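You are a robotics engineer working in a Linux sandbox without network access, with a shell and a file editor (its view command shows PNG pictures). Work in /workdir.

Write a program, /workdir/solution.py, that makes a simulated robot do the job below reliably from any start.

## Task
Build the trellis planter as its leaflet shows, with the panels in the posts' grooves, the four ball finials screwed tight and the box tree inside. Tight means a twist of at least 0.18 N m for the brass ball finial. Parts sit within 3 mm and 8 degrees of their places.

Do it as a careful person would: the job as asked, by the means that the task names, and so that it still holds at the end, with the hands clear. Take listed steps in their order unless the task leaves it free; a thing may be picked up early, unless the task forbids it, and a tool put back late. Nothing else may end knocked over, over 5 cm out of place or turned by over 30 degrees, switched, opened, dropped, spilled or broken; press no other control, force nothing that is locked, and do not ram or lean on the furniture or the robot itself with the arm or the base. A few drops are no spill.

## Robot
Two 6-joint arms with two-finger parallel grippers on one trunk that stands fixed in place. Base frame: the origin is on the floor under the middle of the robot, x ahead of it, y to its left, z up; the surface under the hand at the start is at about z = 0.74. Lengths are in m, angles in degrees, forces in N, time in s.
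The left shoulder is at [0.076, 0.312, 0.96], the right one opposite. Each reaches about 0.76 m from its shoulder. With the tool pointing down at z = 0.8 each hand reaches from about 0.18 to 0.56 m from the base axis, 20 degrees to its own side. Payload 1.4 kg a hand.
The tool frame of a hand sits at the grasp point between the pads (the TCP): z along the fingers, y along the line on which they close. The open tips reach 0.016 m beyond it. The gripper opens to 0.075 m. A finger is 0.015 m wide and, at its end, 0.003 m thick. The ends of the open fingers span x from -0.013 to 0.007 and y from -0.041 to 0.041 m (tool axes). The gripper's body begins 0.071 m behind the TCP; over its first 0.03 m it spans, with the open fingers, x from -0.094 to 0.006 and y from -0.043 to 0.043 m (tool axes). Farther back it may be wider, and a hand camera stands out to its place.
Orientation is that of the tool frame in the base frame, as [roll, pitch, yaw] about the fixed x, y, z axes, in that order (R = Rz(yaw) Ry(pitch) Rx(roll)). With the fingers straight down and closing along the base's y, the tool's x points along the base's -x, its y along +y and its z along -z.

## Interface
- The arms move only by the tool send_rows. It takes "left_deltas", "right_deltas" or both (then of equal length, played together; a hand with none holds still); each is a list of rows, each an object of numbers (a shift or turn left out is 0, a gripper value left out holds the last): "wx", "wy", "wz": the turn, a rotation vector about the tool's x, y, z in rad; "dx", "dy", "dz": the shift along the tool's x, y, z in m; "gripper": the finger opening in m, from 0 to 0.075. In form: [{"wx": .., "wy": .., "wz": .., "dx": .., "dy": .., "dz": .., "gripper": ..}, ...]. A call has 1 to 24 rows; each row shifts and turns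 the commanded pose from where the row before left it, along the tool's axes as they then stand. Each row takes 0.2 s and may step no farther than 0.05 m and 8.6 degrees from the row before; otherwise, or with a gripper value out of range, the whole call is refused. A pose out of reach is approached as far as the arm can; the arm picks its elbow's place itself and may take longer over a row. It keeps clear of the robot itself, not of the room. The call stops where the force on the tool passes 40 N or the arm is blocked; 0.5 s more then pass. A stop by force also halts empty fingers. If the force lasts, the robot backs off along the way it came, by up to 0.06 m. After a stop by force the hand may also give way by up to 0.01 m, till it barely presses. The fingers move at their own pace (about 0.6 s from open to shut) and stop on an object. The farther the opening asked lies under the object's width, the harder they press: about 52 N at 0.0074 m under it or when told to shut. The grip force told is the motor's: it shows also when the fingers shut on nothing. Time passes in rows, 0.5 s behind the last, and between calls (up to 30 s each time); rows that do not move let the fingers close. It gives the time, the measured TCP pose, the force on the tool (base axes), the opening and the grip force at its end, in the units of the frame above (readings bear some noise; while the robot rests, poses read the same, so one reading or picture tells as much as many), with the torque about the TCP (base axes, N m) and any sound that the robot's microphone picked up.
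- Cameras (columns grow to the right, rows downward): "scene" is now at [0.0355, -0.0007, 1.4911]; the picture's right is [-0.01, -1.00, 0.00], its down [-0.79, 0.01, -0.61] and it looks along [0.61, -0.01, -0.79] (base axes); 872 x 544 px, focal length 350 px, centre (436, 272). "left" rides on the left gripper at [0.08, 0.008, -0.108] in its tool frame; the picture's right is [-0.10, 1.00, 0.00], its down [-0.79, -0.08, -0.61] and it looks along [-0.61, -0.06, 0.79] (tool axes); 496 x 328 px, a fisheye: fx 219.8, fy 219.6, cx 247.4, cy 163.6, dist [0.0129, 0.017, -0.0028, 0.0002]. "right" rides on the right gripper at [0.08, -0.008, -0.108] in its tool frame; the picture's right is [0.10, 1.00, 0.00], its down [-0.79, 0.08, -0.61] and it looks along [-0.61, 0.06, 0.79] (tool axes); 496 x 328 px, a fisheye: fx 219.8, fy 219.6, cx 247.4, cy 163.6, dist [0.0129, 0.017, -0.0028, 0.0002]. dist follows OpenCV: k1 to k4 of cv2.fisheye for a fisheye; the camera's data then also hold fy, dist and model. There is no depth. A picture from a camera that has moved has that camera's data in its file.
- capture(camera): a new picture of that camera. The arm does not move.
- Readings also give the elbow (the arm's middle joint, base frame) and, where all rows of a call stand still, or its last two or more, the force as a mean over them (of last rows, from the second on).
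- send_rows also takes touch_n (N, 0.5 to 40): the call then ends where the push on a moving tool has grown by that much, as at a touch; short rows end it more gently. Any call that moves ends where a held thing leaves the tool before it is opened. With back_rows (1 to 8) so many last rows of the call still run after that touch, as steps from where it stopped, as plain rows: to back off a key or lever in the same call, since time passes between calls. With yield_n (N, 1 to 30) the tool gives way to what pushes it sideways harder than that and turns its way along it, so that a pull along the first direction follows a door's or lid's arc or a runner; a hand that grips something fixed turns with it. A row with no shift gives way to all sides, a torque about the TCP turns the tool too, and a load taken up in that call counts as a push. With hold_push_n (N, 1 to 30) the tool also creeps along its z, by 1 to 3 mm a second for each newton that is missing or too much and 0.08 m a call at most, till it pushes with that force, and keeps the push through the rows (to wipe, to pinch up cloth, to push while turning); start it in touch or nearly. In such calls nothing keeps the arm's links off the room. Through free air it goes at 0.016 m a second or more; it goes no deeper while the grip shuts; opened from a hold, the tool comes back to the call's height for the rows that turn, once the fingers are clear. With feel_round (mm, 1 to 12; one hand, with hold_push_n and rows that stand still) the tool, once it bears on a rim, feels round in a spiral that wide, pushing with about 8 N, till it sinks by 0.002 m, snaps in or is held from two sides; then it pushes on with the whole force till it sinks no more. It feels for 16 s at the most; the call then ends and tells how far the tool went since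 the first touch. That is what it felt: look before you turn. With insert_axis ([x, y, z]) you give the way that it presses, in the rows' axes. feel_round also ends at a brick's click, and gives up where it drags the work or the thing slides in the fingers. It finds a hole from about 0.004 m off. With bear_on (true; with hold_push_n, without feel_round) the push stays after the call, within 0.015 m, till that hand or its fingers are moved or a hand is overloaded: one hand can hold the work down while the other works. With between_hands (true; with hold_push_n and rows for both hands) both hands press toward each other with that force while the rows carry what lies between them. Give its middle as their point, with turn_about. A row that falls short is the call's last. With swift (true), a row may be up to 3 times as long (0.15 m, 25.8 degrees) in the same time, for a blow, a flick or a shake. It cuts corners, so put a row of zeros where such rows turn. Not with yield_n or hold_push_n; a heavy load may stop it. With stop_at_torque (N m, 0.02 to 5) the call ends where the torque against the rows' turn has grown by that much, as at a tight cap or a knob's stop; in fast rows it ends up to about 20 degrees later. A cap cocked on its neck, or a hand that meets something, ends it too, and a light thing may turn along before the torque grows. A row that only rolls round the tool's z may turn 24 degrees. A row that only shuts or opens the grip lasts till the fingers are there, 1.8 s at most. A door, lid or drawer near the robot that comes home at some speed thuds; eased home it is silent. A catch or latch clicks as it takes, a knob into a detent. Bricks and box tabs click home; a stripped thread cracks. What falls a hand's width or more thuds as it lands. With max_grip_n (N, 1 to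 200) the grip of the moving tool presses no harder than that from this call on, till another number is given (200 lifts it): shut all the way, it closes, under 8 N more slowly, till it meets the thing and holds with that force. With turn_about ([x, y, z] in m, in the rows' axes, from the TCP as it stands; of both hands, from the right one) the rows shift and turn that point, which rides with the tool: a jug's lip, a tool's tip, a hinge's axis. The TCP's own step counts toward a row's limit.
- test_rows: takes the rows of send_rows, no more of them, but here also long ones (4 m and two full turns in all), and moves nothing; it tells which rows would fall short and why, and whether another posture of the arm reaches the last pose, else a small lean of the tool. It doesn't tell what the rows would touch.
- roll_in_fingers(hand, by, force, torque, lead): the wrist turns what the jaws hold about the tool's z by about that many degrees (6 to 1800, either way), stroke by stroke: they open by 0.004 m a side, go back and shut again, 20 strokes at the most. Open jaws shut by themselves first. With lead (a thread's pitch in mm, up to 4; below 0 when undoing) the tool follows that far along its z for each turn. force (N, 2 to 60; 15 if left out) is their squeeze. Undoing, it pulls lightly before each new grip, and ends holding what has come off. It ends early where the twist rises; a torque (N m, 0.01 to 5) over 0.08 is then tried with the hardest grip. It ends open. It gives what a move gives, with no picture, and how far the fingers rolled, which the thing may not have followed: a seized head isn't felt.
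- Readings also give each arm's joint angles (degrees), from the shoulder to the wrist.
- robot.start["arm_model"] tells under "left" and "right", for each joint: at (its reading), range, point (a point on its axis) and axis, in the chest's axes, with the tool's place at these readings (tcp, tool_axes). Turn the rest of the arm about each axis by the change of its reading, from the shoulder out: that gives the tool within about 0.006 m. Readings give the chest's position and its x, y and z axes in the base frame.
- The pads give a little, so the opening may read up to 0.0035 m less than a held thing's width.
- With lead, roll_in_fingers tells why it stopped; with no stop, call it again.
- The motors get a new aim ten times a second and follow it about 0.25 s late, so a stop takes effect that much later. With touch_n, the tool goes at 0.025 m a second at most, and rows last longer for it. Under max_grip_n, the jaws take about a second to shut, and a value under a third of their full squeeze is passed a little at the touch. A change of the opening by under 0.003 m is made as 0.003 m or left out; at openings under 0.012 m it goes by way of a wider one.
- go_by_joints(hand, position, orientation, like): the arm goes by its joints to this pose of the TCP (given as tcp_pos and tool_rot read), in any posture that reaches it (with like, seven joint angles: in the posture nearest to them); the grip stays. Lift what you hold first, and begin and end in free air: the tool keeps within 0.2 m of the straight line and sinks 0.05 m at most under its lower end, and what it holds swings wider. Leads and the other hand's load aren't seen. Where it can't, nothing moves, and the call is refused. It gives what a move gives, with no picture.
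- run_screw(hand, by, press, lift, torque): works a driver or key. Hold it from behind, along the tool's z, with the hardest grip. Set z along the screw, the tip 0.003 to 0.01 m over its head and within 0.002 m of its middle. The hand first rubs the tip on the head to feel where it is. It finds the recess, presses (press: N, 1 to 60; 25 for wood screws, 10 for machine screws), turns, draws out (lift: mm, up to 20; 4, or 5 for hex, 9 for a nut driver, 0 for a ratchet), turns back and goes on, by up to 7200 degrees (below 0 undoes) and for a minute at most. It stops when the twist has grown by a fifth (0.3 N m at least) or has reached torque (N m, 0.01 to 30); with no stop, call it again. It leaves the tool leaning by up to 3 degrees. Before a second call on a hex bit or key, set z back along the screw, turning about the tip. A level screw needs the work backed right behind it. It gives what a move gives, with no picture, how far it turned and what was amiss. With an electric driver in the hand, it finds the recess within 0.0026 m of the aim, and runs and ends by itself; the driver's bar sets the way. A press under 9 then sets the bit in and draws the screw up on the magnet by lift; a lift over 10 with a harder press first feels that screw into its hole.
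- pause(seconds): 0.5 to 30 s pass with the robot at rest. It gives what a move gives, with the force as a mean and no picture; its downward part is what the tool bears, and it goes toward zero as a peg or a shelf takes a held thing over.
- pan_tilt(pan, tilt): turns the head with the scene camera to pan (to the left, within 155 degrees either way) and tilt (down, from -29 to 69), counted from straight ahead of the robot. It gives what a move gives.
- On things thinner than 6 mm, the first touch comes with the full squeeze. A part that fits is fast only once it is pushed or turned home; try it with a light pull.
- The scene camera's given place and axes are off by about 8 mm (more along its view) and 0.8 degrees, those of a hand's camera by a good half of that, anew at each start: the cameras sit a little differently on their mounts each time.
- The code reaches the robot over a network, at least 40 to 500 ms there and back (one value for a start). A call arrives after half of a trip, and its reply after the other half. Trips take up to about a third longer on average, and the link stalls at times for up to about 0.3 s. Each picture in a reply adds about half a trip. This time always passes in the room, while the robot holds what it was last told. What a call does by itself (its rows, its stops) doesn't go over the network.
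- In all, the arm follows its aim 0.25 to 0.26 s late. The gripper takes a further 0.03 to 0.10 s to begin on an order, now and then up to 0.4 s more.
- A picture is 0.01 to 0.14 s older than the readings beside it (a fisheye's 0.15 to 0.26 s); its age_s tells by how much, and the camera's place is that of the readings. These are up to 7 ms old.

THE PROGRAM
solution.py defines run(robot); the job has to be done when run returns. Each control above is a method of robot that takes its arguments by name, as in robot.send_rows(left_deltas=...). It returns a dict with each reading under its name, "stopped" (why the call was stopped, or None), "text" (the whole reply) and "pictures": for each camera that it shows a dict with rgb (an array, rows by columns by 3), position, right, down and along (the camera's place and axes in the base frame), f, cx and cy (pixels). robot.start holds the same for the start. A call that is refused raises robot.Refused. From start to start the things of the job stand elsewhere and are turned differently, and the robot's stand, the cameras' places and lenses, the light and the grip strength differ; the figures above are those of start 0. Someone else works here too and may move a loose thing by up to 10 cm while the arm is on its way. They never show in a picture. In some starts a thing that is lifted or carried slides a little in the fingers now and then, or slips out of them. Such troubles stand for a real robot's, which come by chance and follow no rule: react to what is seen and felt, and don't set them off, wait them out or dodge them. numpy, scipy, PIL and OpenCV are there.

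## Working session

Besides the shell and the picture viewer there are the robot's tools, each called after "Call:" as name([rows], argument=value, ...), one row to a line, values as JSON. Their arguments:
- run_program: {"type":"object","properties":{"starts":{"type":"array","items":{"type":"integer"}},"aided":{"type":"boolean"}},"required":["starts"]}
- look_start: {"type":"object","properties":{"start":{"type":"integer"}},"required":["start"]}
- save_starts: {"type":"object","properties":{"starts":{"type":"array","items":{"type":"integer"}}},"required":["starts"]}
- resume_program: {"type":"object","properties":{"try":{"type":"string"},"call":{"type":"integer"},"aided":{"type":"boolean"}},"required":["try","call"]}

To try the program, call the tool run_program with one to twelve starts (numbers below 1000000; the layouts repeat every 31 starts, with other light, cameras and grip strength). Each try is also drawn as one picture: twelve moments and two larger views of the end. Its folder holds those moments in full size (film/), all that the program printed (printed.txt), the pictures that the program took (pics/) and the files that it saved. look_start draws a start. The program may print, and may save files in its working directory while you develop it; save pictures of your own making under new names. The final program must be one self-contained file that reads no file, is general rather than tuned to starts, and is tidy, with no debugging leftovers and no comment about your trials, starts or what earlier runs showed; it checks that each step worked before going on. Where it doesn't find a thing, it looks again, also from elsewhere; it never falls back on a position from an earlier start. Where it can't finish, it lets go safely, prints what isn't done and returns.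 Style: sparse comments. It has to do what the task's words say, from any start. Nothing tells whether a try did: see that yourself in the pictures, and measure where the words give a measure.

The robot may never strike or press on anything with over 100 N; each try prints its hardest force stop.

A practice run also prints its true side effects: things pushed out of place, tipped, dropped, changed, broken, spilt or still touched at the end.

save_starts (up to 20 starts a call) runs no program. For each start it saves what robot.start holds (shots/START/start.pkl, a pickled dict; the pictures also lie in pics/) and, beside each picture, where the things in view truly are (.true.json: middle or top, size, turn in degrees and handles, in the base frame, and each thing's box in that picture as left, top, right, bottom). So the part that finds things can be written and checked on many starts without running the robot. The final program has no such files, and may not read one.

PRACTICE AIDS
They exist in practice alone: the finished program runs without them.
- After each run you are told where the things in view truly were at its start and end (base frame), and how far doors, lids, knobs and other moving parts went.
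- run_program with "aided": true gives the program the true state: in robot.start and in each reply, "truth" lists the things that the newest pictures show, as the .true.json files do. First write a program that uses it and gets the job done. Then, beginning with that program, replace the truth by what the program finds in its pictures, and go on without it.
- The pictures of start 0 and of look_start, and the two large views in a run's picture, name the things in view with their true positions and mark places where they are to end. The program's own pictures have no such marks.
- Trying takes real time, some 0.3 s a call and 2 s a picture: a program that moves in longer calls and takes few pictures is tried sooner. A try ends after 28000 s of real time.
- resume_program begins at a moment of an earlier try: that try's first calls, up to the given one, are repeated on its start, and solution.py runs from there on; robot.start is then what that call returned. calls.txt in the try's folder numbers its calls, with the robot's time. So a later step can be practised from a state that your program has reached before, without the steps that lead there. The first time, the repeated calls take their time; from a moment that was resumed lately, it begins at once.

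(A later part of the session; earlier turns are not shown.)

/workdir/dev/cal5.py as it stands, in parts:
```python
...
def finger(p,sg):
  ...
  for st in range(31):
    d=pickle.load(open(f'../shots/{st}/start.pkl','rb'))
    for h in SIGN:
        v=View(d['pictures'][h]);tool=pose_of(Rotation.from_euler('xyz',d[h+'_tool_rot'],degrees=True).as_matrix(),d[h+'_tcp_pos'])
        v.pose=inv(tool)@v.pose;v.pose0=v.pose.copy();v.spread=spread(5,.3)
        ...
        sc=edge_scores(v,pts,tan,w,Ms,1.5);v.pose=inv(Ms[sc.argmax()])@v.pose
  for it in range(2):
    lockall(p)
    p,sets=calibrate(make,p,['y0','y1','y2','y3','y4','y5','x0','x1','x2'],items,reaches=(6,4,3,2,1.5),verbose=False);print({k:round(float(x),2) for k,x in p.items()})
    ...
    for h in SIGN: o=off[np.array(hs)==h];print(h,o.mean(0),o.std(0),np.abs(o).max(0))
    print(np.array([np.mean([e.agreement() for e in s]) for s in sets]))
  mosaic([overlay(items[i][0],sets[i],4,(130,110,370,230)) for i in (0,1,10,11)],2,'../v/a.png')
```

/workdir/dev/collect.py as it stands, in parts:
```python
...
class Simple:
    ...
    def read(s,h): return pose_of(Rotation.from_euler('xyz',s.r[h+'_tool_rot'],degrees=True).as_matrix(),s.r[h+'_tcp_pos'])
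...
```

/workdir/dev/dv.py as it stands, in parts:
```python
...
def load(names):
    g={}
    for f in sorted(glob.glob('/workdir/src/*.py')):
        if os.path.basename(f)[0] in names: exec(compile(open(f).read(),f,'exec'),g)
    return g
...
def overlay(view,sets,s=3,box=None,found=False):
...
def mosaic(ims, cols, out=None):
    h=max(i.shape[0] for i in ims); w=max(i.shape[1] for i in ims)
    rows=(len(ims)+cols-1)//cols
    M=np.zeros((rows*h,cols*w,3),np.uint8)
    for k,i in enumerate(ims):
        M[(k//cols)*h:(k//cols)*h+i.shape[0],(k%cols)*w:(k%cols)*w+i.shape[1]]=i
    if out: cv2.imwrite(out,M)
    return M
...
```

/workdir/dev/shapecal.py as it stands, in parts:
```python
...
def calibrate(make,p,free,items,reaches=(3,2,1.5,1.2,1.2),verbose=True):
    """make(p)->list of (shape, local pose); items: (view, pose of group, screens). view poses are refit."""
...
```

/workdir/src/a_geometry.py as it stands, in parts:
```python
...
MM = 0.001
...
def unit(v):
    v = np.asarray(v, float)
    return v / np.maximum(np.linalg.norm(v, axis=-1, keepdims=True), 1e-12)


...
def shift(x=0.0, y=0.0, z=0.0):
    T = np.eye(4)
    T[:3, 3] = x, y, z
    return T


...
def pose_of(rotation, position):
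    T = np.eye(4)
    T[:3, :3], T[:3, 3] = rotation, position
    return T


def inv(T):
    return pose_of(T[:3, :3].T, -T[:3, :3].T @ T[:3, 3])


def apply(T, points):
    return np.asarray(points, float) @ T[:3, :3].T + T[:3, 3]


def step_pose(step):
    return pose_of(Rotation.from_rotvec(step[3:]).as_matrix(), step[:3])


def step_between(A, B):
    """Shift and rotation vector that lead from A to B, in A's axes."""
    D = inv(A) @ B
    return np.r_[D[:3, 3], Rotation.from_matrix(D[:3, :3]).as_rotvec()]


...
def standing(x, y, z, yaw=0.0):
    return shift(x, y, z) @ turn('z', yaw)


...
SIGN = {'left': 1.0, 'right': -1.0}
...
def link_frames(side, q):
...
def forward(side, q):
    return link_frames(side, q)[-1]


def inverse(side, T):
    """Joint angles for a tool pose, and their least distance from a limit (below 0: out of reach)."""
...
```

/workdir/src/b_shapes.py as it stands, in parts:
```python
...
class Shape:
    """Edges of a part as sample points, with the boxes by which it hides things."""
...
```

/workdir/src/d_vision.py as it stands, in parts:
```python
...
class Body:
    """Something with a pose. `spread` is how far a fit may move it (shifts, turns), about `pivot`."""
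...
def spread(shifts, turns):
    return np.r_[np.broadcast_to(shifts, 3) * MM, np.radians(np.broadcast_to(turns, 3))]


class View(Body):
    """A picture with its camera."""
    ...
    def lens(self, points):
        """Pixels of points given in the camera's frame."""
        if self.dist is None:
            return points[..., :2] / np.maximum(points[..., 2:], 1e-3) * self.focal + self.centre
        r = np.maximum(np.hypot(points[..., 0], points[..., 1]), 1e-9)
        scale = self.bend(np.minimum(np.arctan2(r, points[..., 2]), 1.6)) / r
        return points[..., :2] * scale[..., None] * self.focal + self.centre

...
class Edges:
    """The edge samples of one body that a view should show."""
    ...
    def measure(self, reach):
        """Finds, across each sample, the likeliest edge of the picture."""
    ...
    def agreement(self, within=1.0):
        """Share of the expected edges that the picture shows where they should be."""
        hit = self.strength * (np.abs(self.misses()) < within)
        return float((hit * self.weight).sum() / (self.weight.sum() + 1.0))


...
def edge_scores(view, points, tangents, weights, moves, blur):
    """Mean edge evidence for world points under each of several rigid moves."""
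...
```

```bash
cd /workdir/dev; python3 - <<'E'
s=open('cal5.py').read()
s=s.replace("  mosaic([overlay(items[i][0],sets[i],4,(130,110,370,230)) for i in (0,1,10,11)],2,'../v/a.png')","""  names=['y0','y1','y2','y3','y4','y5','x0','x1','x2','zt']
  for it in range(6):
    mean=np.mean([(v.pose0@inv(v.pose))[:3,3] for v,_,_ in items],0)
    for v,_,_ in items: v.pose=shift(*mean*.5)@v.pose;v.spread=spread(.001,.001)
    p,sets=calibrate(make,p,names,items,reaches=(4,2),verbose=False)
    for v,_,_ in items: v.spread=spread(5,.2)
    p,sets=calibrate(make,p,names,items,reaches=(2,),verbose=False)
    print(mean*1000,{k:round(float(x),2) for k,x in p.items()})
  off=np.array([(v.pose0@inv(v.pose))[:3,3] for v,_,_ in items])*1000;print(off.std(0))
  pickle.dump(p,open('finger.pkl','wb'))
  for st in (0,19,22):
    for l in pickle.load(open(f'/workdir/runs/008_start{st}/log.pkl','rb')):
      if l['tag']!='fingers': continue
      h=l['cam'];gap=l['read'][h+'_finger_gap'];v0=items[2*st+(h=='right')][0]
      v=View(l['pic']);v.pose=v0.pose.copy();v.spread=spread(5,.02)
      E=fit([v],[Body(finger(p,sg),shift(y=sg*gap/2)) for sg in (1,-1)],reaches=(3,2,1.5))
      print(st,h,gap,(v0.pose0@inv(v.pose))[:3,3]*1000,[round(e.agreement(),2) for e in E])
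  mosaic([overlay(items[i][0],sets[i],3,(130,110,370,230)) for i in (0,1,10,11)],2,'../v/a.png')""").replace("range(2):\n    lockall","range(1):\n    lockall").replace("    print(np.array([np.mean([e.agreement() for e in s]) for s in sets]))\n","")
open('cal5.py','w').write(s)
E
python3 cal5.py
```

```text
{'left': array([ 0.08,  0.01, -0.11, -0.5 , -0.55,  1.6 ]), 'right': array([ 0.08, -0.01, -0.11, -0.53, -0.48,  1.42])}
{'y0': 1.65, 'y1': 3.37, 'y2': 4.88, 'y3': 9.06, 'y4': 15.32, 'y5': 20.46, 'x0': -13.82, 'x1': -23.9, 'x2': -42.12, 'zt': 16.0}
left [ 2.68  1.   -5.5 ] [3.47 2.97 3.69] [11.08  6.91 15.13]
right [ 3.56 -0.27 -7.04] [3.35 3.09 5.1 ] [ 9.59  6.73 15.71]
[ 3.12  0.37 -6.27] {'y0': 1.65, 'y1': 3.37, 'y2': 4.88, 'y3': 9.06, 'y4': 15.32, 'y5': 20.46, 'x0': -13.82, 'x1': -23.9, 'x2': -42.12, 'zt': 16.0}
[ 3.11  0.37 -6.24] {'y0': 1.65, 'y1': 3.37, 'y2': 4.88, 'y3': 9.06, 'y4': 15.32, 'y5': 20.46, 'x0': -13.82, 'x1': -23.9, 'x2': -42.12, 'zt': 16.0}
[ 3.11  0.37 -6.24] {'y0': 1.65, 'y1': 3.37, 'y2': 4.88, 'y3': 9.06, 'y4': 15.32, 'y5': 20.46, 'x0': -13.82, 'x1': -23.9, 'x2': -42.12, 'zt': 16.0}
[ 3.11  0.37 -6.24] {'y0': 1.65, 'y1': 3.37, 'y2': 4.88, 'y3': 9.06, 'y4': 15.32, 'y5': 20.46, 'x0': -13.82, 'x1': -23.9, 'x2': -42.12, 'zt': 16.0}
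[ 3.11  0.37 -6.24] {'y0': 1.65, 'y1': 3.37, 'y2': 4.88, 'y3': 9.06, 'y4': 15.32, 'y5': 20.46, 'x0': -13.82, 'x1': -23.9, 'x2': -42.12, 'zt': 16.0}
[ 3.11  0.37 -6.24] {'y0': 1.65, 'y1': 3.37, 'y2': 4.88, 'y3': 9.06, 'y4': 15.32, 'y5': 20.46, 'x0': -13.82, 'x1': -23.9, 'x2': -42.12, 'zt': 16.0}
[3.44 3.09 4.52]
0 left 0.05 [ 7.76  4.09 -9.35] [0.83, 0.96]
0 right 0.05 [  7.43  -5.23 -17.38] [0.94, 0.92]
0 left 0.024 [ 10.69   4.27 -14.34] [0.79, 0.89]
0 right 0.024 [ 10.01  -5.45 -20.84] [0.81, 0.77]
0 left 0.0 [  8.66   3.98 -11.19] [0.75, 0.77]
0 right 0.0 [  6.28  -5.11 -15.67] [0.65, 0.59]
0 left 0.075 [ 7.07  4.07 -8.51] [0.93, 0.95]
0 right 0.075 [  6.36  -5.1  -15.71] [0.87, 0.95]
19 left 0.0499 [ 1.21  2.71 -6.48] [0.91, 0.66]
19 right 0.0499 [  4.77   1.66 -10.6 ] [0.89, 0.92]
19 left 0.0239 [  4.36   2.92 -11.27] [0.8, 0.85]
19 right 0.0239 [  8.16   1.12 -15.77] [0.86, 0.76]
19 left 0.0 [-0.44  2.37 -4.  ] [0.7, 0.74]
19 right 0.0 [  6.06   1.33 -12.72] [0.59, 0.62]
19 left 0.0747 [-0.29  2.68 -3.97] [0.97, 0.91]
19 right 0.075 [ 3.74  1.92 -9.1 ] [0.92, 0.96]
22 left 0.05 [ 3.05  0.44 -7.66] [0.82, 0.64]
22 right 0.05 [  8.49  -2.99 -13.2 ] [0.83, 0.93]
22 left 0.0241 [  5.75   0.66 -11.62] [0.69, 0.79]
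22 right 0.0241 [ 10.98  -3.21 -17.06] [0.9, 0.81]
22 left 0.0 [ 4.45  0.58 -9.71] [0.49, 0.48]
22 right 0.0 [  7.92  -2.83 -12.43] [0.76, 0.72]
22 left 0.0749 [ 2.12  0.37 -6.35] [0.91, 0.9]
22 right 0.0749 [  7.32  -2.83 -11.23] [0.89, 0.95]
```

```bash
cd /workdir/dev; cat > cal6.py <<'E'
from shapecal import *
import itertools
from scipy.optimize import least_squares
from scipy.sparse import lil_matrix
import cal5
p0=pickle.load(open('finger.pkl','rb'))
ZO=[14,6,-4,-16,-30,-42];ZI=[14,5,-8,-30]
def lines(x):
    o=np.c_[x[0:6],x[6:12],ZO];i=np.c_[x[12:16],x[16:20],ZI];t=np.array([[x[0],x[16]+.4,x[20]],[x[0],x[6]-.4,x[20]]])
    segs=[(a,b,6,0) for a,b in zip(o,o[1:])]+[(a,b,8,1) for a,b in zip(i,i[1:])]+[(t[0],t[1],2,2)]
    P=[];T=[];K=[]
    for a,b,n,k in segs:
        for f in (np.arange(n)+.5)/n: P.append(a+f*(b-a));T.append(unit(b-a));K.append(k)
    return np.array(P)*MM,np.array(T),np.array(K)
def pts(x,gap):
    P,T,K=lines(x);P=P+[0,gap/2,0]
    return np.vstack([P,P*[1,-1,1]]),np.vstack([T,T*[1,-1,1]]),np.r_[K,K]
def shape(x,gap):
    s=Shape(.0015);P,T,K=pts(x,gap)
    for p,t,k in zip(P,T,K): s.rows.append(np.r_[p,t,.6,0,-.8,0,0,0,1,0])
    return s
x0=np.r_[[6]*6,[p0['y%d'%i] for i in range(6)],p0['x0'],-20,-29,p0['x2'],0,0,0,0,16.]
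groups=[]
for st in range(31):
    d=pickle.load(open(f'../shots/{st}/start.pkl','rb'))
    L=pickle.load(open(f'/workdir/runs/008_start{st}/log.pkl','rb')) if st in (0,19,22) else []
    for h in SIGN:
        v=View(d['pictures'][h]);tool=pose_of(Rotation.from_euler('xyz',d[h+'_tool_rot'],degrees=True).as_matrix(),d[h+'_tcp_pos'])
        nom=inv(tool)@v.pose;v.pose=nom.copy();P,T,K=pts(x0,.075)
        g=np.array(list(itertools.product(*[np.arange(-12,12.1,1)*MM]*2,np.arange(-24,12.1,2)*MM)))
        Ms=np.tile(np.eye(4),(len(g),1,1));Ms[:,:3,3]=g@v.pose[:3,:3].T
        sc=edge_scores(v,P,T,np.ones(len(P)),Ms,1.5)
        vs=[(v,d[h+'_finger_gap'])]+[(View(l['pic']),l['read'][h+'_finger_gap']) for l in L if l['tag']=='fingers' and l['cam']==h and l['read'][h+'_finger_gap']>.01]
        groups.append(dict(st=st,h=h,nom=nom,e=step_between(nom,inv(Ms[sc.argmax()])@nom),vs=vs))
x=x0.copy();sd=spread((3.5,3.5,5),.5)
for reach in (4,3,2,1.5,1.5):
    for G in groups:
        G['m']=[]
        for v,gap in G['vs']:
            v.pose=G['nom']@step_pose(G['e']);e=Edges(v,Body(shape(x,gap),np.eye(4)));e.measure(reach);G['m'].append(e)
    def res_g(G,x,e6):
        T=inv(G['nom']@step_pose(e6));out=[e6/sd*.5]
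        for (v,gap),e in zip(G['vs'],G['m']):
            out.append(((v.lens(apply(T,pts(x,gap)[0]))-e.found)*e.normal).sum(1)*e.strength)
        return np.concatenate(out)
    for it in range(2):
        H=np.diag(np.r_[[3.]*6,[.01]*6,[.01]*4,[.01]*4,30.]);H[0,0]=30;b=H@(x0-x);keep=[]
        for G in groups:
            r=res_g(G,x,G['e']);Jx=np.array([(res_g(G,x+.01*u,G['e'])-r)/.01 for u in np.eye(21)]).T;Je=np.array([(res_g(G,x,G['e']+1e-5*u)-r)/1e-5 for u in np.eye(6)]).T
            w=1/(1+(r/(.3*reach))**2);w[:6]=1
            A=np.linalg.inv(Je.T@(Je*w[:,None]));B=Jx.T@(Je*w[:,None]);ge=-Je.T@(w*r)
            H=H+Jx.T@(Jx*w[:,None])-B@A@B.T;b=b-Jx.T@(w*r)-B@A@ge;keep.append((A,B,ge))
        dx=np.linalg.solve(H,b);x=x+dx
        for G,(A,B,ge) in zip(groups,keep): G['e']=G['e']+A@(ge-B.T@dx)
    E=np.array([G['e'] for G in groups]);print(reach,x,'\n  mean',E.mean(0)[:3]*1000,np.degrees(E.mean(0)[3:]),'sd',E.std(0)[:3]*1000,np.degrees(E.std(0)[3:]),'rms',np.mean([np.median(np.abs(res_g(G,x,G['e'])[6:])) for G in groups]))
pickle.dump((x,{(G['st'],G['h']):(G['nom'],G['e']) for G in groups}),open('cal6.pkl','wb'))
for h in SIGN: print(h,np.round(np.mean([step_between(np.eye(4),G['nom']) for G in groups if G['h']==h],0),5).tolist())
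mosaic([overlay(G['vs'][k][0],[G['m'][k]],3,(130,110,370,230)) for G,k in ((groups[0],0),(groups[0],2),(groups[5],0),(groups[39],2))],2,'../v/a.png')
E
python3 cal6.py
```

```text
4 [  6.19   5.64   4.9    6.14   5.73   5.79   2.81   4.78   6.94   9.62  16.06  20.99  -9.58 -17.67 -29.04 -47.85   0.05   0.21   0.91   2.06  16.22] 
  mean [-0.6  -0.96  3.14] [-0.    0.08  0.03] sd [2.98 2.94 4.98] [0.29 0.29 0.23] rms 0.11418049504946454
3 [  6.17   5.69   4.79   6.23   5.83   5.89   2.81   4.73   6.98   9.4   15.87  20.78  -8.59 -16.75 -28.53 -48.14   0.1    0.1    0.85   2.2   16.19] 
  mean [-0.56 -0.74  2.77] [0.   0.06 0.04] sd [2.88 2.94 4.98] [0.28 0.22 0.27] rms 0.11201110335860516
2 [  6.13   5.72   4.86   6.35   5.85   5.97   2.86   4.71   6.94   9.23  15.82  20.65  -8.46 -16.46 -28.21 -47.88   0.15   0.11   0.83   2.19  16.15] 
  mean [-0.56 -0.64  2.53] [0.01 0.06 0.04] sd [2.85 2.93 4.98] [0.27 0.21 0.27] rms 0.1097739283750839
1.5 [  6.09   5.81   4.96   6.44   5.96   6.03   2.91   4.66   6.88   9.1   15.68  20.56  -8.2  -16.15 -27.84 -47.55   0.17   0.11   0.81   2.18  16.1 ] 
  mean [-0.55 -0.52  2.26] [0.02 0.06 0.04] sd [2.84 2.92 4.98] [0.26 0.21 0.27] rms 0.10817114881035586
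1.5 [  6.06   5.86   5.06   6.53   6.01   6.06   2.95   4.63   6.82   8.97  15.6   20.51  -8.02 -15.97 -27.63 -47.27   0.18   0.11   0.8    2.15  16.07] 
  mean [-0.55 -0.44  2.09] [0.02 0.06 0.04] sd [2.84 2.92 4.98] [0.27 0.21 0.27] rms 0.10813027455193494
left [0.07984, 0.00772, -0.10798, -0.49636, -0.54752, 1.60167]
right [0.07983, -0.00771, -0.10807, -0.53331, -0.4839, 1.41514]
```

```bash
cd /workdir/dev; sed -i 's/for reach in (4,3,2,1.5,1.5):/for reach in (4,3,2)+(1.5,)*22:/' cal6.py; python3 cal6.py | tail -4
cat > cal7.py <<'E'
from shapecal import *
from scipy.optimize import least_squares
D=pickle.load(open('cal4.pkl','rb'));x,MT=pickle.load(open('cal6.pkl','rb'))
def torques(h,q):
    F=link_frames(h,q)
    masses=[(1,apply(F[1],[0,0,.13]),1.3),(2,apply(F[2],[.12,0,.05]),1.0),(3,apply(F[3],[.02,0,-.05]),.45),(4,apply(F[4],[0,0,-.02]),.35),(5,apply(F[6],[-.035,0,-.09]),.7)]
    s=SIGN[h];axes=[-s*F[0][:3,2],F[1][:3,1],F[2][:3,1],F[3][:3,1],s*F[4][:3,0],s*F[5][:3,2]]
    return np.array([sum(np.cross(p-F[j][:3,3],[0,0,-9.81*m])@axes[j] for k,p,m in masses if k>=j) for j in range(6)])
keys=[(st,h) for st in (0,19,22) for h in SIGN]
for o in D:
    nom,e=MT[o['st'],o['h']];o['mount']=nom@step_pose(e)
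    o['qr']=inverse(o['h'],o['T0']@inv(nom))[0];o['tau']=torques(o['h'],o['qr']);o['dir']=np.sign(inverse(o['h'],o['aim'])[0]-o['qr'])
if __name__=='__main__':
  sy=[]
  for st in (0,19,22):
    O=[o for o in D if o['st']==st and o['ag']>.6]
    def dq(o,b):
        G=o['B']@standing(b[0]*MM,b[1]*MM,0,b[2])@inv(o['B'])
        return inverse(o['h'],G@o['T']@inv(o['mount']))[0]-o['qr']
    for h in SIGN:
        A=[o for o in O if o['h']==h]
        def res(p,use):
            out=[]
            for o in A:
                q=o['qr']+p[:6]+use[0]*p[6:12]*o['tau']+use[1]*p[12:18]*o['dir']+use[2]*p[18:24]*np.tanh(o['tau']/.1)
                G=o['B']@standing(p[24]*MM,p[25]*MM,0,p[26])@inv(o['B'])
                tool=forward(h,q);true=G@o['T']@inv(o['mount']@step_pose(np.r_[p[27:30]*MM,np.radians(p[30:33])]))
                b=apply(inv(true),o['B'][:3,3]+[0,0,.06]);s=step_between(true@shift(*b),tool@shift(*b));out.append(np.r_[s[:3]*1000,np.degrees(s[3:])*3])
            return np.r_[np.concatenate(out),p[:24]*.3,p[24:27]/.3,p[27:30]/1,p[30:33]/.3]
        for use in ((0,0,0),(1,0,0),(1,1,0),(1,1,1)):
            r=least_squares(res,np.zeros(33),args=(use,),loss='soft_l1');e=r.fun[:-33].reshape(-1,6)
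            if use in((0,0,0),(1,1,0)): print(st,h,use,'rms mm',e[:,:3].std(0),'deg',e[:,3:].std(0)/3,'off',r.x[:6],*(['sag',r.x[6:12],'dir',r.x[12:18],'mount',r.x[27:]] if use[0] else []))
            else: print('     ',use,e[:,:3].std(0),e[:,3:].std(0)/3,r.x[18:24] if use[2] else '')
  print(np.mean([o['tau'] for o in D],0),np.std([o['tau'] for o in D],0))
E
python3 cal7.py
```

```text
1.5 [  5.82   6.26   5.73   7.16   6.34   6.45   3.24   4.36   6.41   8.08  15.08  19.87  -6.53 -14.38 -26.04 -45.76   0.21   0.1    0.71   2.1   15.85] 
  mean [-0.56  0.2   0.74] [0.06 0.06 0.03] sd [2.84 2.9  4.98] [0.27 0.21 0.27] rms 0.10473476724907299
left [0.07984, 0.00772, -0.10798, -0.49636, -0.54752, 1.60167]
right [0.07983, -0.00771, -0.10807, -0.53331, -0.4839, 1.41514]
0 left (0, 0, 0) rms mm [1.   0.84 1.4 ] deg [0.23 0.36 0.21] off [-0.34  0.07  1.74 -1.62 -0.33  1.76]
      (1, 0, 0) [0.98 0.85 1.4 ] [0.23 0.36 0.21] 
0 left (1, 1, 0) rms mm [0.63 0.74 1.3 ] deg [0.22 0.34 0.17] off [-0.29  0.32  2.94 -1.83 -0.29  1.87] sag [-0.   -0.02 -0.19 -0.03 -0.05  0.82] dir [-0.13 -0.06 -0.14 -0.1  -0.12 -0.13] mount [-0.26 -1.42 -0.28 -0.55  0.12  0.13]
      (1, 1, 1) [0.63 0.75 1.31] [0.22 0.35 0.16] [ 0.    0.17  1.59 -0.58 -0.06  0.45]
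0 right (0, 0, 0) rms mm [0.96 1.29 1.32] deg [0.27 0.35 0.27] off [ 0.02 -0.28  2.02 -2.53 -0.6  -0.71]
      (1, 0, 0) [0.84 0.99 1.37] [0.27 0.37 0.27] 
0 right (1, 1, 0) rms mm [0.66 0.83 1.1 ] deg [0.27 0.37 0.21] off [ 0.07 -1.2   4.03 -2.69 -0.43 -0.58] sag [-0.    0.06 -0.26 -0.05  1.06  1.76] dir [-0.11 -0.08 -0.09 -0.06 -0.01 -0.07] mount [ 0.42 -2.54 -1.18 -0.55 -0.17 -0.25]
      (1, 1, 1) [0.61 0.75 1.08] [0.28 0.35 0.19] [-0.   -0.64  2.38 -1.42  0.29  0.89]
19 left (0, 0, 0) rms mm [0.98 0.88 1.19] deg [0.19 0.29 0.17] off [-0.7   0.51  1.26 -0.63 -1.12 -0.72]
      (1, 0, 0) [0.98 0.89 1.2 ] [0.19 0.29 0.16] 
19 left (1, 1, 0) rms mm [0.56 0.76 1.17] deg [0.21 0.27 0.13] off [-0.66  1.08  1.84 -0.6  -1.1  -0.83] sag [-0.   -0.04 -0.11 -0.17 -0.05  0.71] dir [-0.12 -0.06 -0.08 -0.03 -0.08 -0.07] mount [-0.58 -0.34  0.41 -0.2  -0.06  0.09]
      (1, 1, 1) [0.6  0.74 1.13] [0.21 0.26 0.13] [ 0.    0.55  1.08 -0.57  0.21  0.28]
19 right (0, 0, 0) rms mm [0.85 1.31 1.11] deg [0.27 0.25 0.2 ] off [-0.09  0.17  1.35 -1.77  0.12  0.33]
      (1, 0, 0) [0.69 1.17 1.09] [0.27 0.26 0.18] 
19 right (1, 1, 0) rms mm [0.52 0.9  0.85] deg [0.27 0.25 0.16] off [-0.1  -0.49  0.88 -1.58  0.19  0.44] sag [-0.    0.05  0.09  0.07  1.23  1.07] dir [-0.14 -0.07 -0.04 -0.03 -0.04 -0.1 ] mount [ 1.24 -4.66 -0.87 -0.27  0.07 -0.14]
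      (1, 1, 1) [0.51 0.89 0.84] [0.28 0.24 0.16] [ 0.   -0.24  0.57 -0.8   0.05  0.62]
22 left (0, 0, 0) rms mm [1.36 1.66 1.56] deg [0.27 0.22 0.21] off [ 0.57 -1.19  3.53 -3.92  0.75  1.1 ]
      (1, 0, 0) [0.98 1.24 1.45] [0.25 0.26 0.24] 
22 left (1, 1, 0) rms mm [0.76 1.   1.14] deg [0.28 0.28 0.23] off [ 0.66 -2.75  5.03 -4.03  0.85  1.07] sag [ 0.    0.13 -0.2   0.07  1.42  0.07] dir [-0.13 -0.11 -0.1  -0.02 -0.05 -0.01] mount [-0.24 -0.24 -0.34 -0.49  0.06  0.09]
      (1, 1, 1) [0.76 1.   1.14] [0.28 0.28 0.23] [-0.   -1.38  2.73 -2.08  0.04  0.02]
22 right (0, 0, 0) rms mm [1.13 1.28 1.38] deg [0.11 0.32 0.19] off [ 0.01  1.21  0.54 -0.29  1.11 -2.9 ]
      (1, 0, 0) [0.9  1.25 0.95] [0.12 0.31 0.17] 
22 right (1, 1, 0) rms mm [0.6  0.97 0.72] deg [0.13 0.25 0.18] off [ 0.02  2.58 -1.76  0.16  1.14 -2.89] sag [ 0.   -0.1   0.29 -0.13 -0.24 -0.11] dir [-0.17 -0.07 -0.01 -0.05 -0.08 -0.13] mount [ 0.49 -2.13 -0.12 -0.37  0.02 -0.1 ]
      (1, 1, 1) [0.56 0.81 0.66] [0.13 0.23 0.18] [ 0.    1.27 -0.76  0.11  0.42 -0.09]
[ 0.    9.84  5.64  0.74 -0.04  0.  ] [0.   1.2  0.23 0.24 0.16 0.01]
```

```bash
cd /workdir; ls; ls src dev; cat src/a_geometry.py; cat src/b_shapes.py
```

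```text
dev
kin.py
pics
runs
shots
solution.py
src
start0
tools.py
v
dev:
cal1.pkl
cal1.py
cal2.py
cal3.py
cal4.pkl
cal4.py
cal5.py
cal6.pkl
cal6.py
cal7.py
collect.py
dv.py
finger.pkl
shapecal.py

src:
a_geometry.py
b_shapes.py
d_vision.py
"""Builds the trellis planter: posts, panels, top rim, finials and box tree."""
import cv2
import numpy as np
from scipy.spatial.transform import Rotation

MM = 0.001
TABLE = 0.74
UP = np.array([0.0, 0.0, 1.0])


# ---------------------------------------------------------------- poses

def unit(v):
    v = np.asarray(v, float)
    return v / np.maximum(np.linalg.norm(v, axis=-1, keepdims=True), 1e-12)


def wrap(angle, period=360.0):
    return (angle + period / 2) % period - period / 2


def shift(x=0.0, y=0.0, z=0.0):
    T = np.eye(4)
    T[:3, 3] = x, y, z
    return T


def turn(axis, degrees):
    c, s = np.cos(np.radians(degrees)), np.sin(np.radians(degrees))
    i, j = {'x': (1, 2), 'y': (2, 0), 'z': (0, 1)}[axis]
    T = np.eye(4)
    T[i, i], T[i, j], T[j, i], T[j, j] = c, -s, s, c
    return T


def pose_of(rotation, position):
    T = np.eye(4)
    T[:3, :3], T[:3, 3] = rotation, position
    return T


def inv(T):
    return pose_of(T[:3, :3].T, -T[:3, :3].T @ T[:3, 3])


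def apply(T, points):
    return np.asarray(points, float) @ T[:3, :3].T + T[:3, 3]


def step_pose(step):
    return pose_of(Rotation.from_rotvec(step[3:]).as_matrix(), step[:3])


def step_between(A, B):
    """Shift and rotation vector that lead from A to B, in A's axes."""
    D = inv(A) @ B
    return np.r_[D[:3, 3], Rotation.from_matrix(D[:3, :3]).as_rotvec()]


def apart(A, B):
    step = step_between(A, B)
    return np.linalg.norm(step[:3]), np.degrees(np.linalg.norm(step[3:]))


def standing(x, y, z, yaw=0.0):
    return shift(x, y, z) @ turn('z', yaw)


def yaw_of(T):
    return np.degrees(np.arctan2(T[1, 0] - T[0, 1], T[0, 0] + T[1, 1]))


def tilt_of(T):
    return np.degrees(np.arccos(np.clip(T[2, 2], -1, 1)))


def pointing(yaw=0.0, lean=0.0, side=0.0):
    """Tool axes: fingers down, then leant so that they point out along yaw."""
    return turn('z', yaw) @ turn('y', -lean) @ turn('x', side) @ turn('y', 180)


# ---------------------------------------------------------------- arm kinematics

SIGN = {'left': 1.0, 'right': -1.0}
JOINT_LOW = np.array([-148.0, -88, 2, -88, 2, -118])
JOINT_HIGH = np.array([173.0, 118, 175, 88, 178, 118])
UPPER_ARM, FOREARM, WRIST_LINK = 0.264, np.array([0.245, 0.0, 0.06]), 0.074
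WRIST_TO_TCP = np.array([0.044, 0.0, 0.1663])


def shoulder(side):
    return np.array([0.06, 0.3 * SIGN[side], 0.96])


def link_frames(side, q):
    s = SIGN[side]
    frames = [shift(*shoulder(side)) @ turn('z', -s * q[0])]
    for link in (shift(x=0.02) @ turn('y', q[1]),
                 shift(z=UPPER_ARM) @ turn('y', q[2] - 90),
                 shift(*FOREARM) @ turn('y', q[3] - 90),
                 shift(z=-WRIST_LINK) @ turn('x', s * (q[4] - 90)),
                 turn('z', s * q[5]),
                 turn('y', 180) @ shift(*WRIST_TO_TCP)):
        frames.append(frames[-1] @ link)
    return frames


def forward(side, q):
    return link_frames(side, q)[-1]


def inverse(side, T):
    """Joint angles for a tool pose, and their least distance from a limit (below 0: out of reach)."""
    s = SIGN[side]
    wrist = apply(T, -WRIST_TO_TCP) - shoulder(side)
    swing = np.degrees(np.arctan2(wrist[1], wrist[0]))
    M = turn('z', -swing) @ T @ turn('y', 180)
    pitch = np.arctan2(M[0, 2], M[2, 2])
    out = np.hypot(wrist[0], wrist[1]) - 0.02 + WRIST_LINK * np.sin(pitch)
    up = wrist[2] + WRIST_LINK * np.cos(pitch)
    fore = np.linalg.norm(FOREARM)
    cos_bend = (out ** 2 + up ** 2 - UPPER_ARM ** 2 - fore ** 2) / (2 * UPPER_ARM * fore)
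    bend = np.arccos(np.clip(cos_bend, -1, 1))
    q2 = np.arctan2(out, up) - np.arctan2(fore * np.sin(bend), UPPER_ARM + fore * np.cos(bend))
    q3 = bend + np.arctan2(FOREARM[2], FOREARM[0])
    q = np.degrees([-s * np.radians(swing), q2, q3, pitch - q2 - q3 + np.pi,
                    np.pi / 2 - s * np.arcsin(np.clip(M[1, 2], -1, 1)), s * np.arctan2(M[1, 0], M[1, 1])])
    stretch = np.degrees(bend) / 2 if cos_bend < 1 else 100 * (1 - cos_bend)
    return q, min((q - JOINT_LOW).min(), (JOINT_HIGH - q).min(), stretch)


# ---------------------------------------------------------------- shapes

class Shape:
    """Edges of a part as sample points, with the boxes by which it hides things."""

    def __init__(self, spacing=2.5 * MM):
        self.spacing = spacing
        self.rows, self.cones, self.balls, self.boxes = [], [], [], []

    def edge(self, a, b, face1, face2, weight=1.0, hollow=False):
        a, b = np.array(a, float), np.array(b, float)
        count = max(2, round(np.linalg.norm(b - a) / self.spacing))
        for f in (np.arange(count) + 0.75) / (count + 0.5):
            self.rows.append(np.r_[a + f * (b - a), unit(b - a), face1, face2, weight, hollow])

    def outline(self, corners, z, face, weight=1.0, hollow=False):
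        """A level polygon; material lies to the left of its sides."""
        for a, b in zip(corners, np.roll(corners, -1, axis=0)):
            self.edge([*a, z], [*b, z], face, unit([b[1] - a[1], a[0] - b[0], 0]), weight, hollow)

    def uprights(self, corners, z0, z1, weight=1.0):
        for a, b, c in zip(np.roll(corners, 1, axis=0), corners, np.roll(corners, -1, axis=0)):
            n1, n2 = unit([b[1] - a[1], a[0] - b[0], 0]), unit([c[1] - b[1], b[0] - c[0], 0])
            if np.cross(n1, n2)[2] > 0:
                self.edge([*b, z0], [*b, z1], n1, n2, weight)

    def circle(self, centre, radius, face, outward=1.0, weight=1.0):
        count = max(10, round(2 * np.pi * radius / self.spacing))
        for a in np.arange(count) * 2 * np.pi / count:
            out = np.array([np.cos(a), np.sin(a), 0])
            self.rows.append(np.r_[centre + radius * out, np.cross(UP, out), face, outward * out, weight, 0])

    def block(self, low, high):
        self.boxes.append((np.array(low, float), np.array(high, float)))

    def edges_from(self, eye):
        """Points, tangents, outward directions, weights and silhouette flags of what faces the eye."""
        parts = []
        if self.rows:
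            self.table = getattr(self, 'table', None) if hasattr(self, 'table') else np.array(self.rows)
            point, tangent, n1, n2 = (self.table[:, i:i + 3] for i in (0, 3, 6, 9))
            sight = unit(eye - point)
            c1, c2 = (sight * n1).sum(1), (sight * n2).sum(1)
            most, least = np.maximum(c1, c2), np.minimum(c1, c2)
            seen = np.where(self.table[:, 13] > 0, least > 0.08, most > 0.08)
            parts.append(np.c_[point, tangent, n1 + n2, self.table[:, 12], least < 0][seen])
        for centre, z0, r0, z1, r1, weight in self.cones:
            count = max(2, round((z1 - z0) / self.spacing))
            f = (np.arange(count) + 0.75) / (count + 0.5)
            slope, radius = (r1 - r0) / (z1 - z0), r0 + f * (r1 - r0)
            off = eye[:2] - centre
            cosine = (r0 + slope * (eye[2] - z0)) / np.linalg.norm(off)
            for side in (1, -1) if abs(cosine) < 0.95 else ():
                a = np.arctan2(off[1], off[0]) + side * np.arccos(cosine)
                out = np.array([np.cos(a), np.sin(a), 0])
                point = np.r_[centre, z0] + np.outer(f * (z1 - z0), UP) + np.outer(radius, out)
                parts.append(np.c_[point, np.tile(np.r_[unit(UP + slope * out), out, weight, 1], (count, 1))])
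        for centre, radius, lowest, weight in self.balls:
            sight, sine = unit(eye - centre), radius / np.linalg.norm(eye - centre)
            u = unit(np.cross(sight, [0.1, 0.2, 1]))
            a = np.linspace(0, 2 * np.pi, max(24, round(7 * radius / self.spacing)), endpoint=False)
            ring = np.outer(np.cos(a), u) + np.outer(np.sin(a), np.cross(sight, u))
            point = centre + radius * (sine * sight + np.sqrt(1 - sine ** 2) * ring)
            rows = np.c_[point, np.cross(sight, ring), ring, np.tile([weight, 1], (len(a), 1))]
            parts.append(rows[point[:, 2] > lowest])
        return np.vstack(parts) if parts else np.zeros((0, 11))

    def hides(self, eye, points):
        hidden = np.zeros(len(points), bool)
        way = eye - points
        way[np.abs(way) < 1e-9] = 1e-9
        for low, high in self.boxes:
            t0, t1 = (low - points) / way, (high - points) / way
            enter, leave = np.minimum(t0, t1).max(1), np.maximum(t0, t1).min(1)
            hidden |= (leave > np.maximum(enter, 0)) & (enter < 1)
        return hidden


def square(half_x, half_y=None, centre=(0.0, 0.0)):
    half_y = half_x if half_y is None else half_y
    return np.array([[-half_x, -half_y], [half_x, -half_y], [half_x, half_y], [-half_x, half_y]]) + centre
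```

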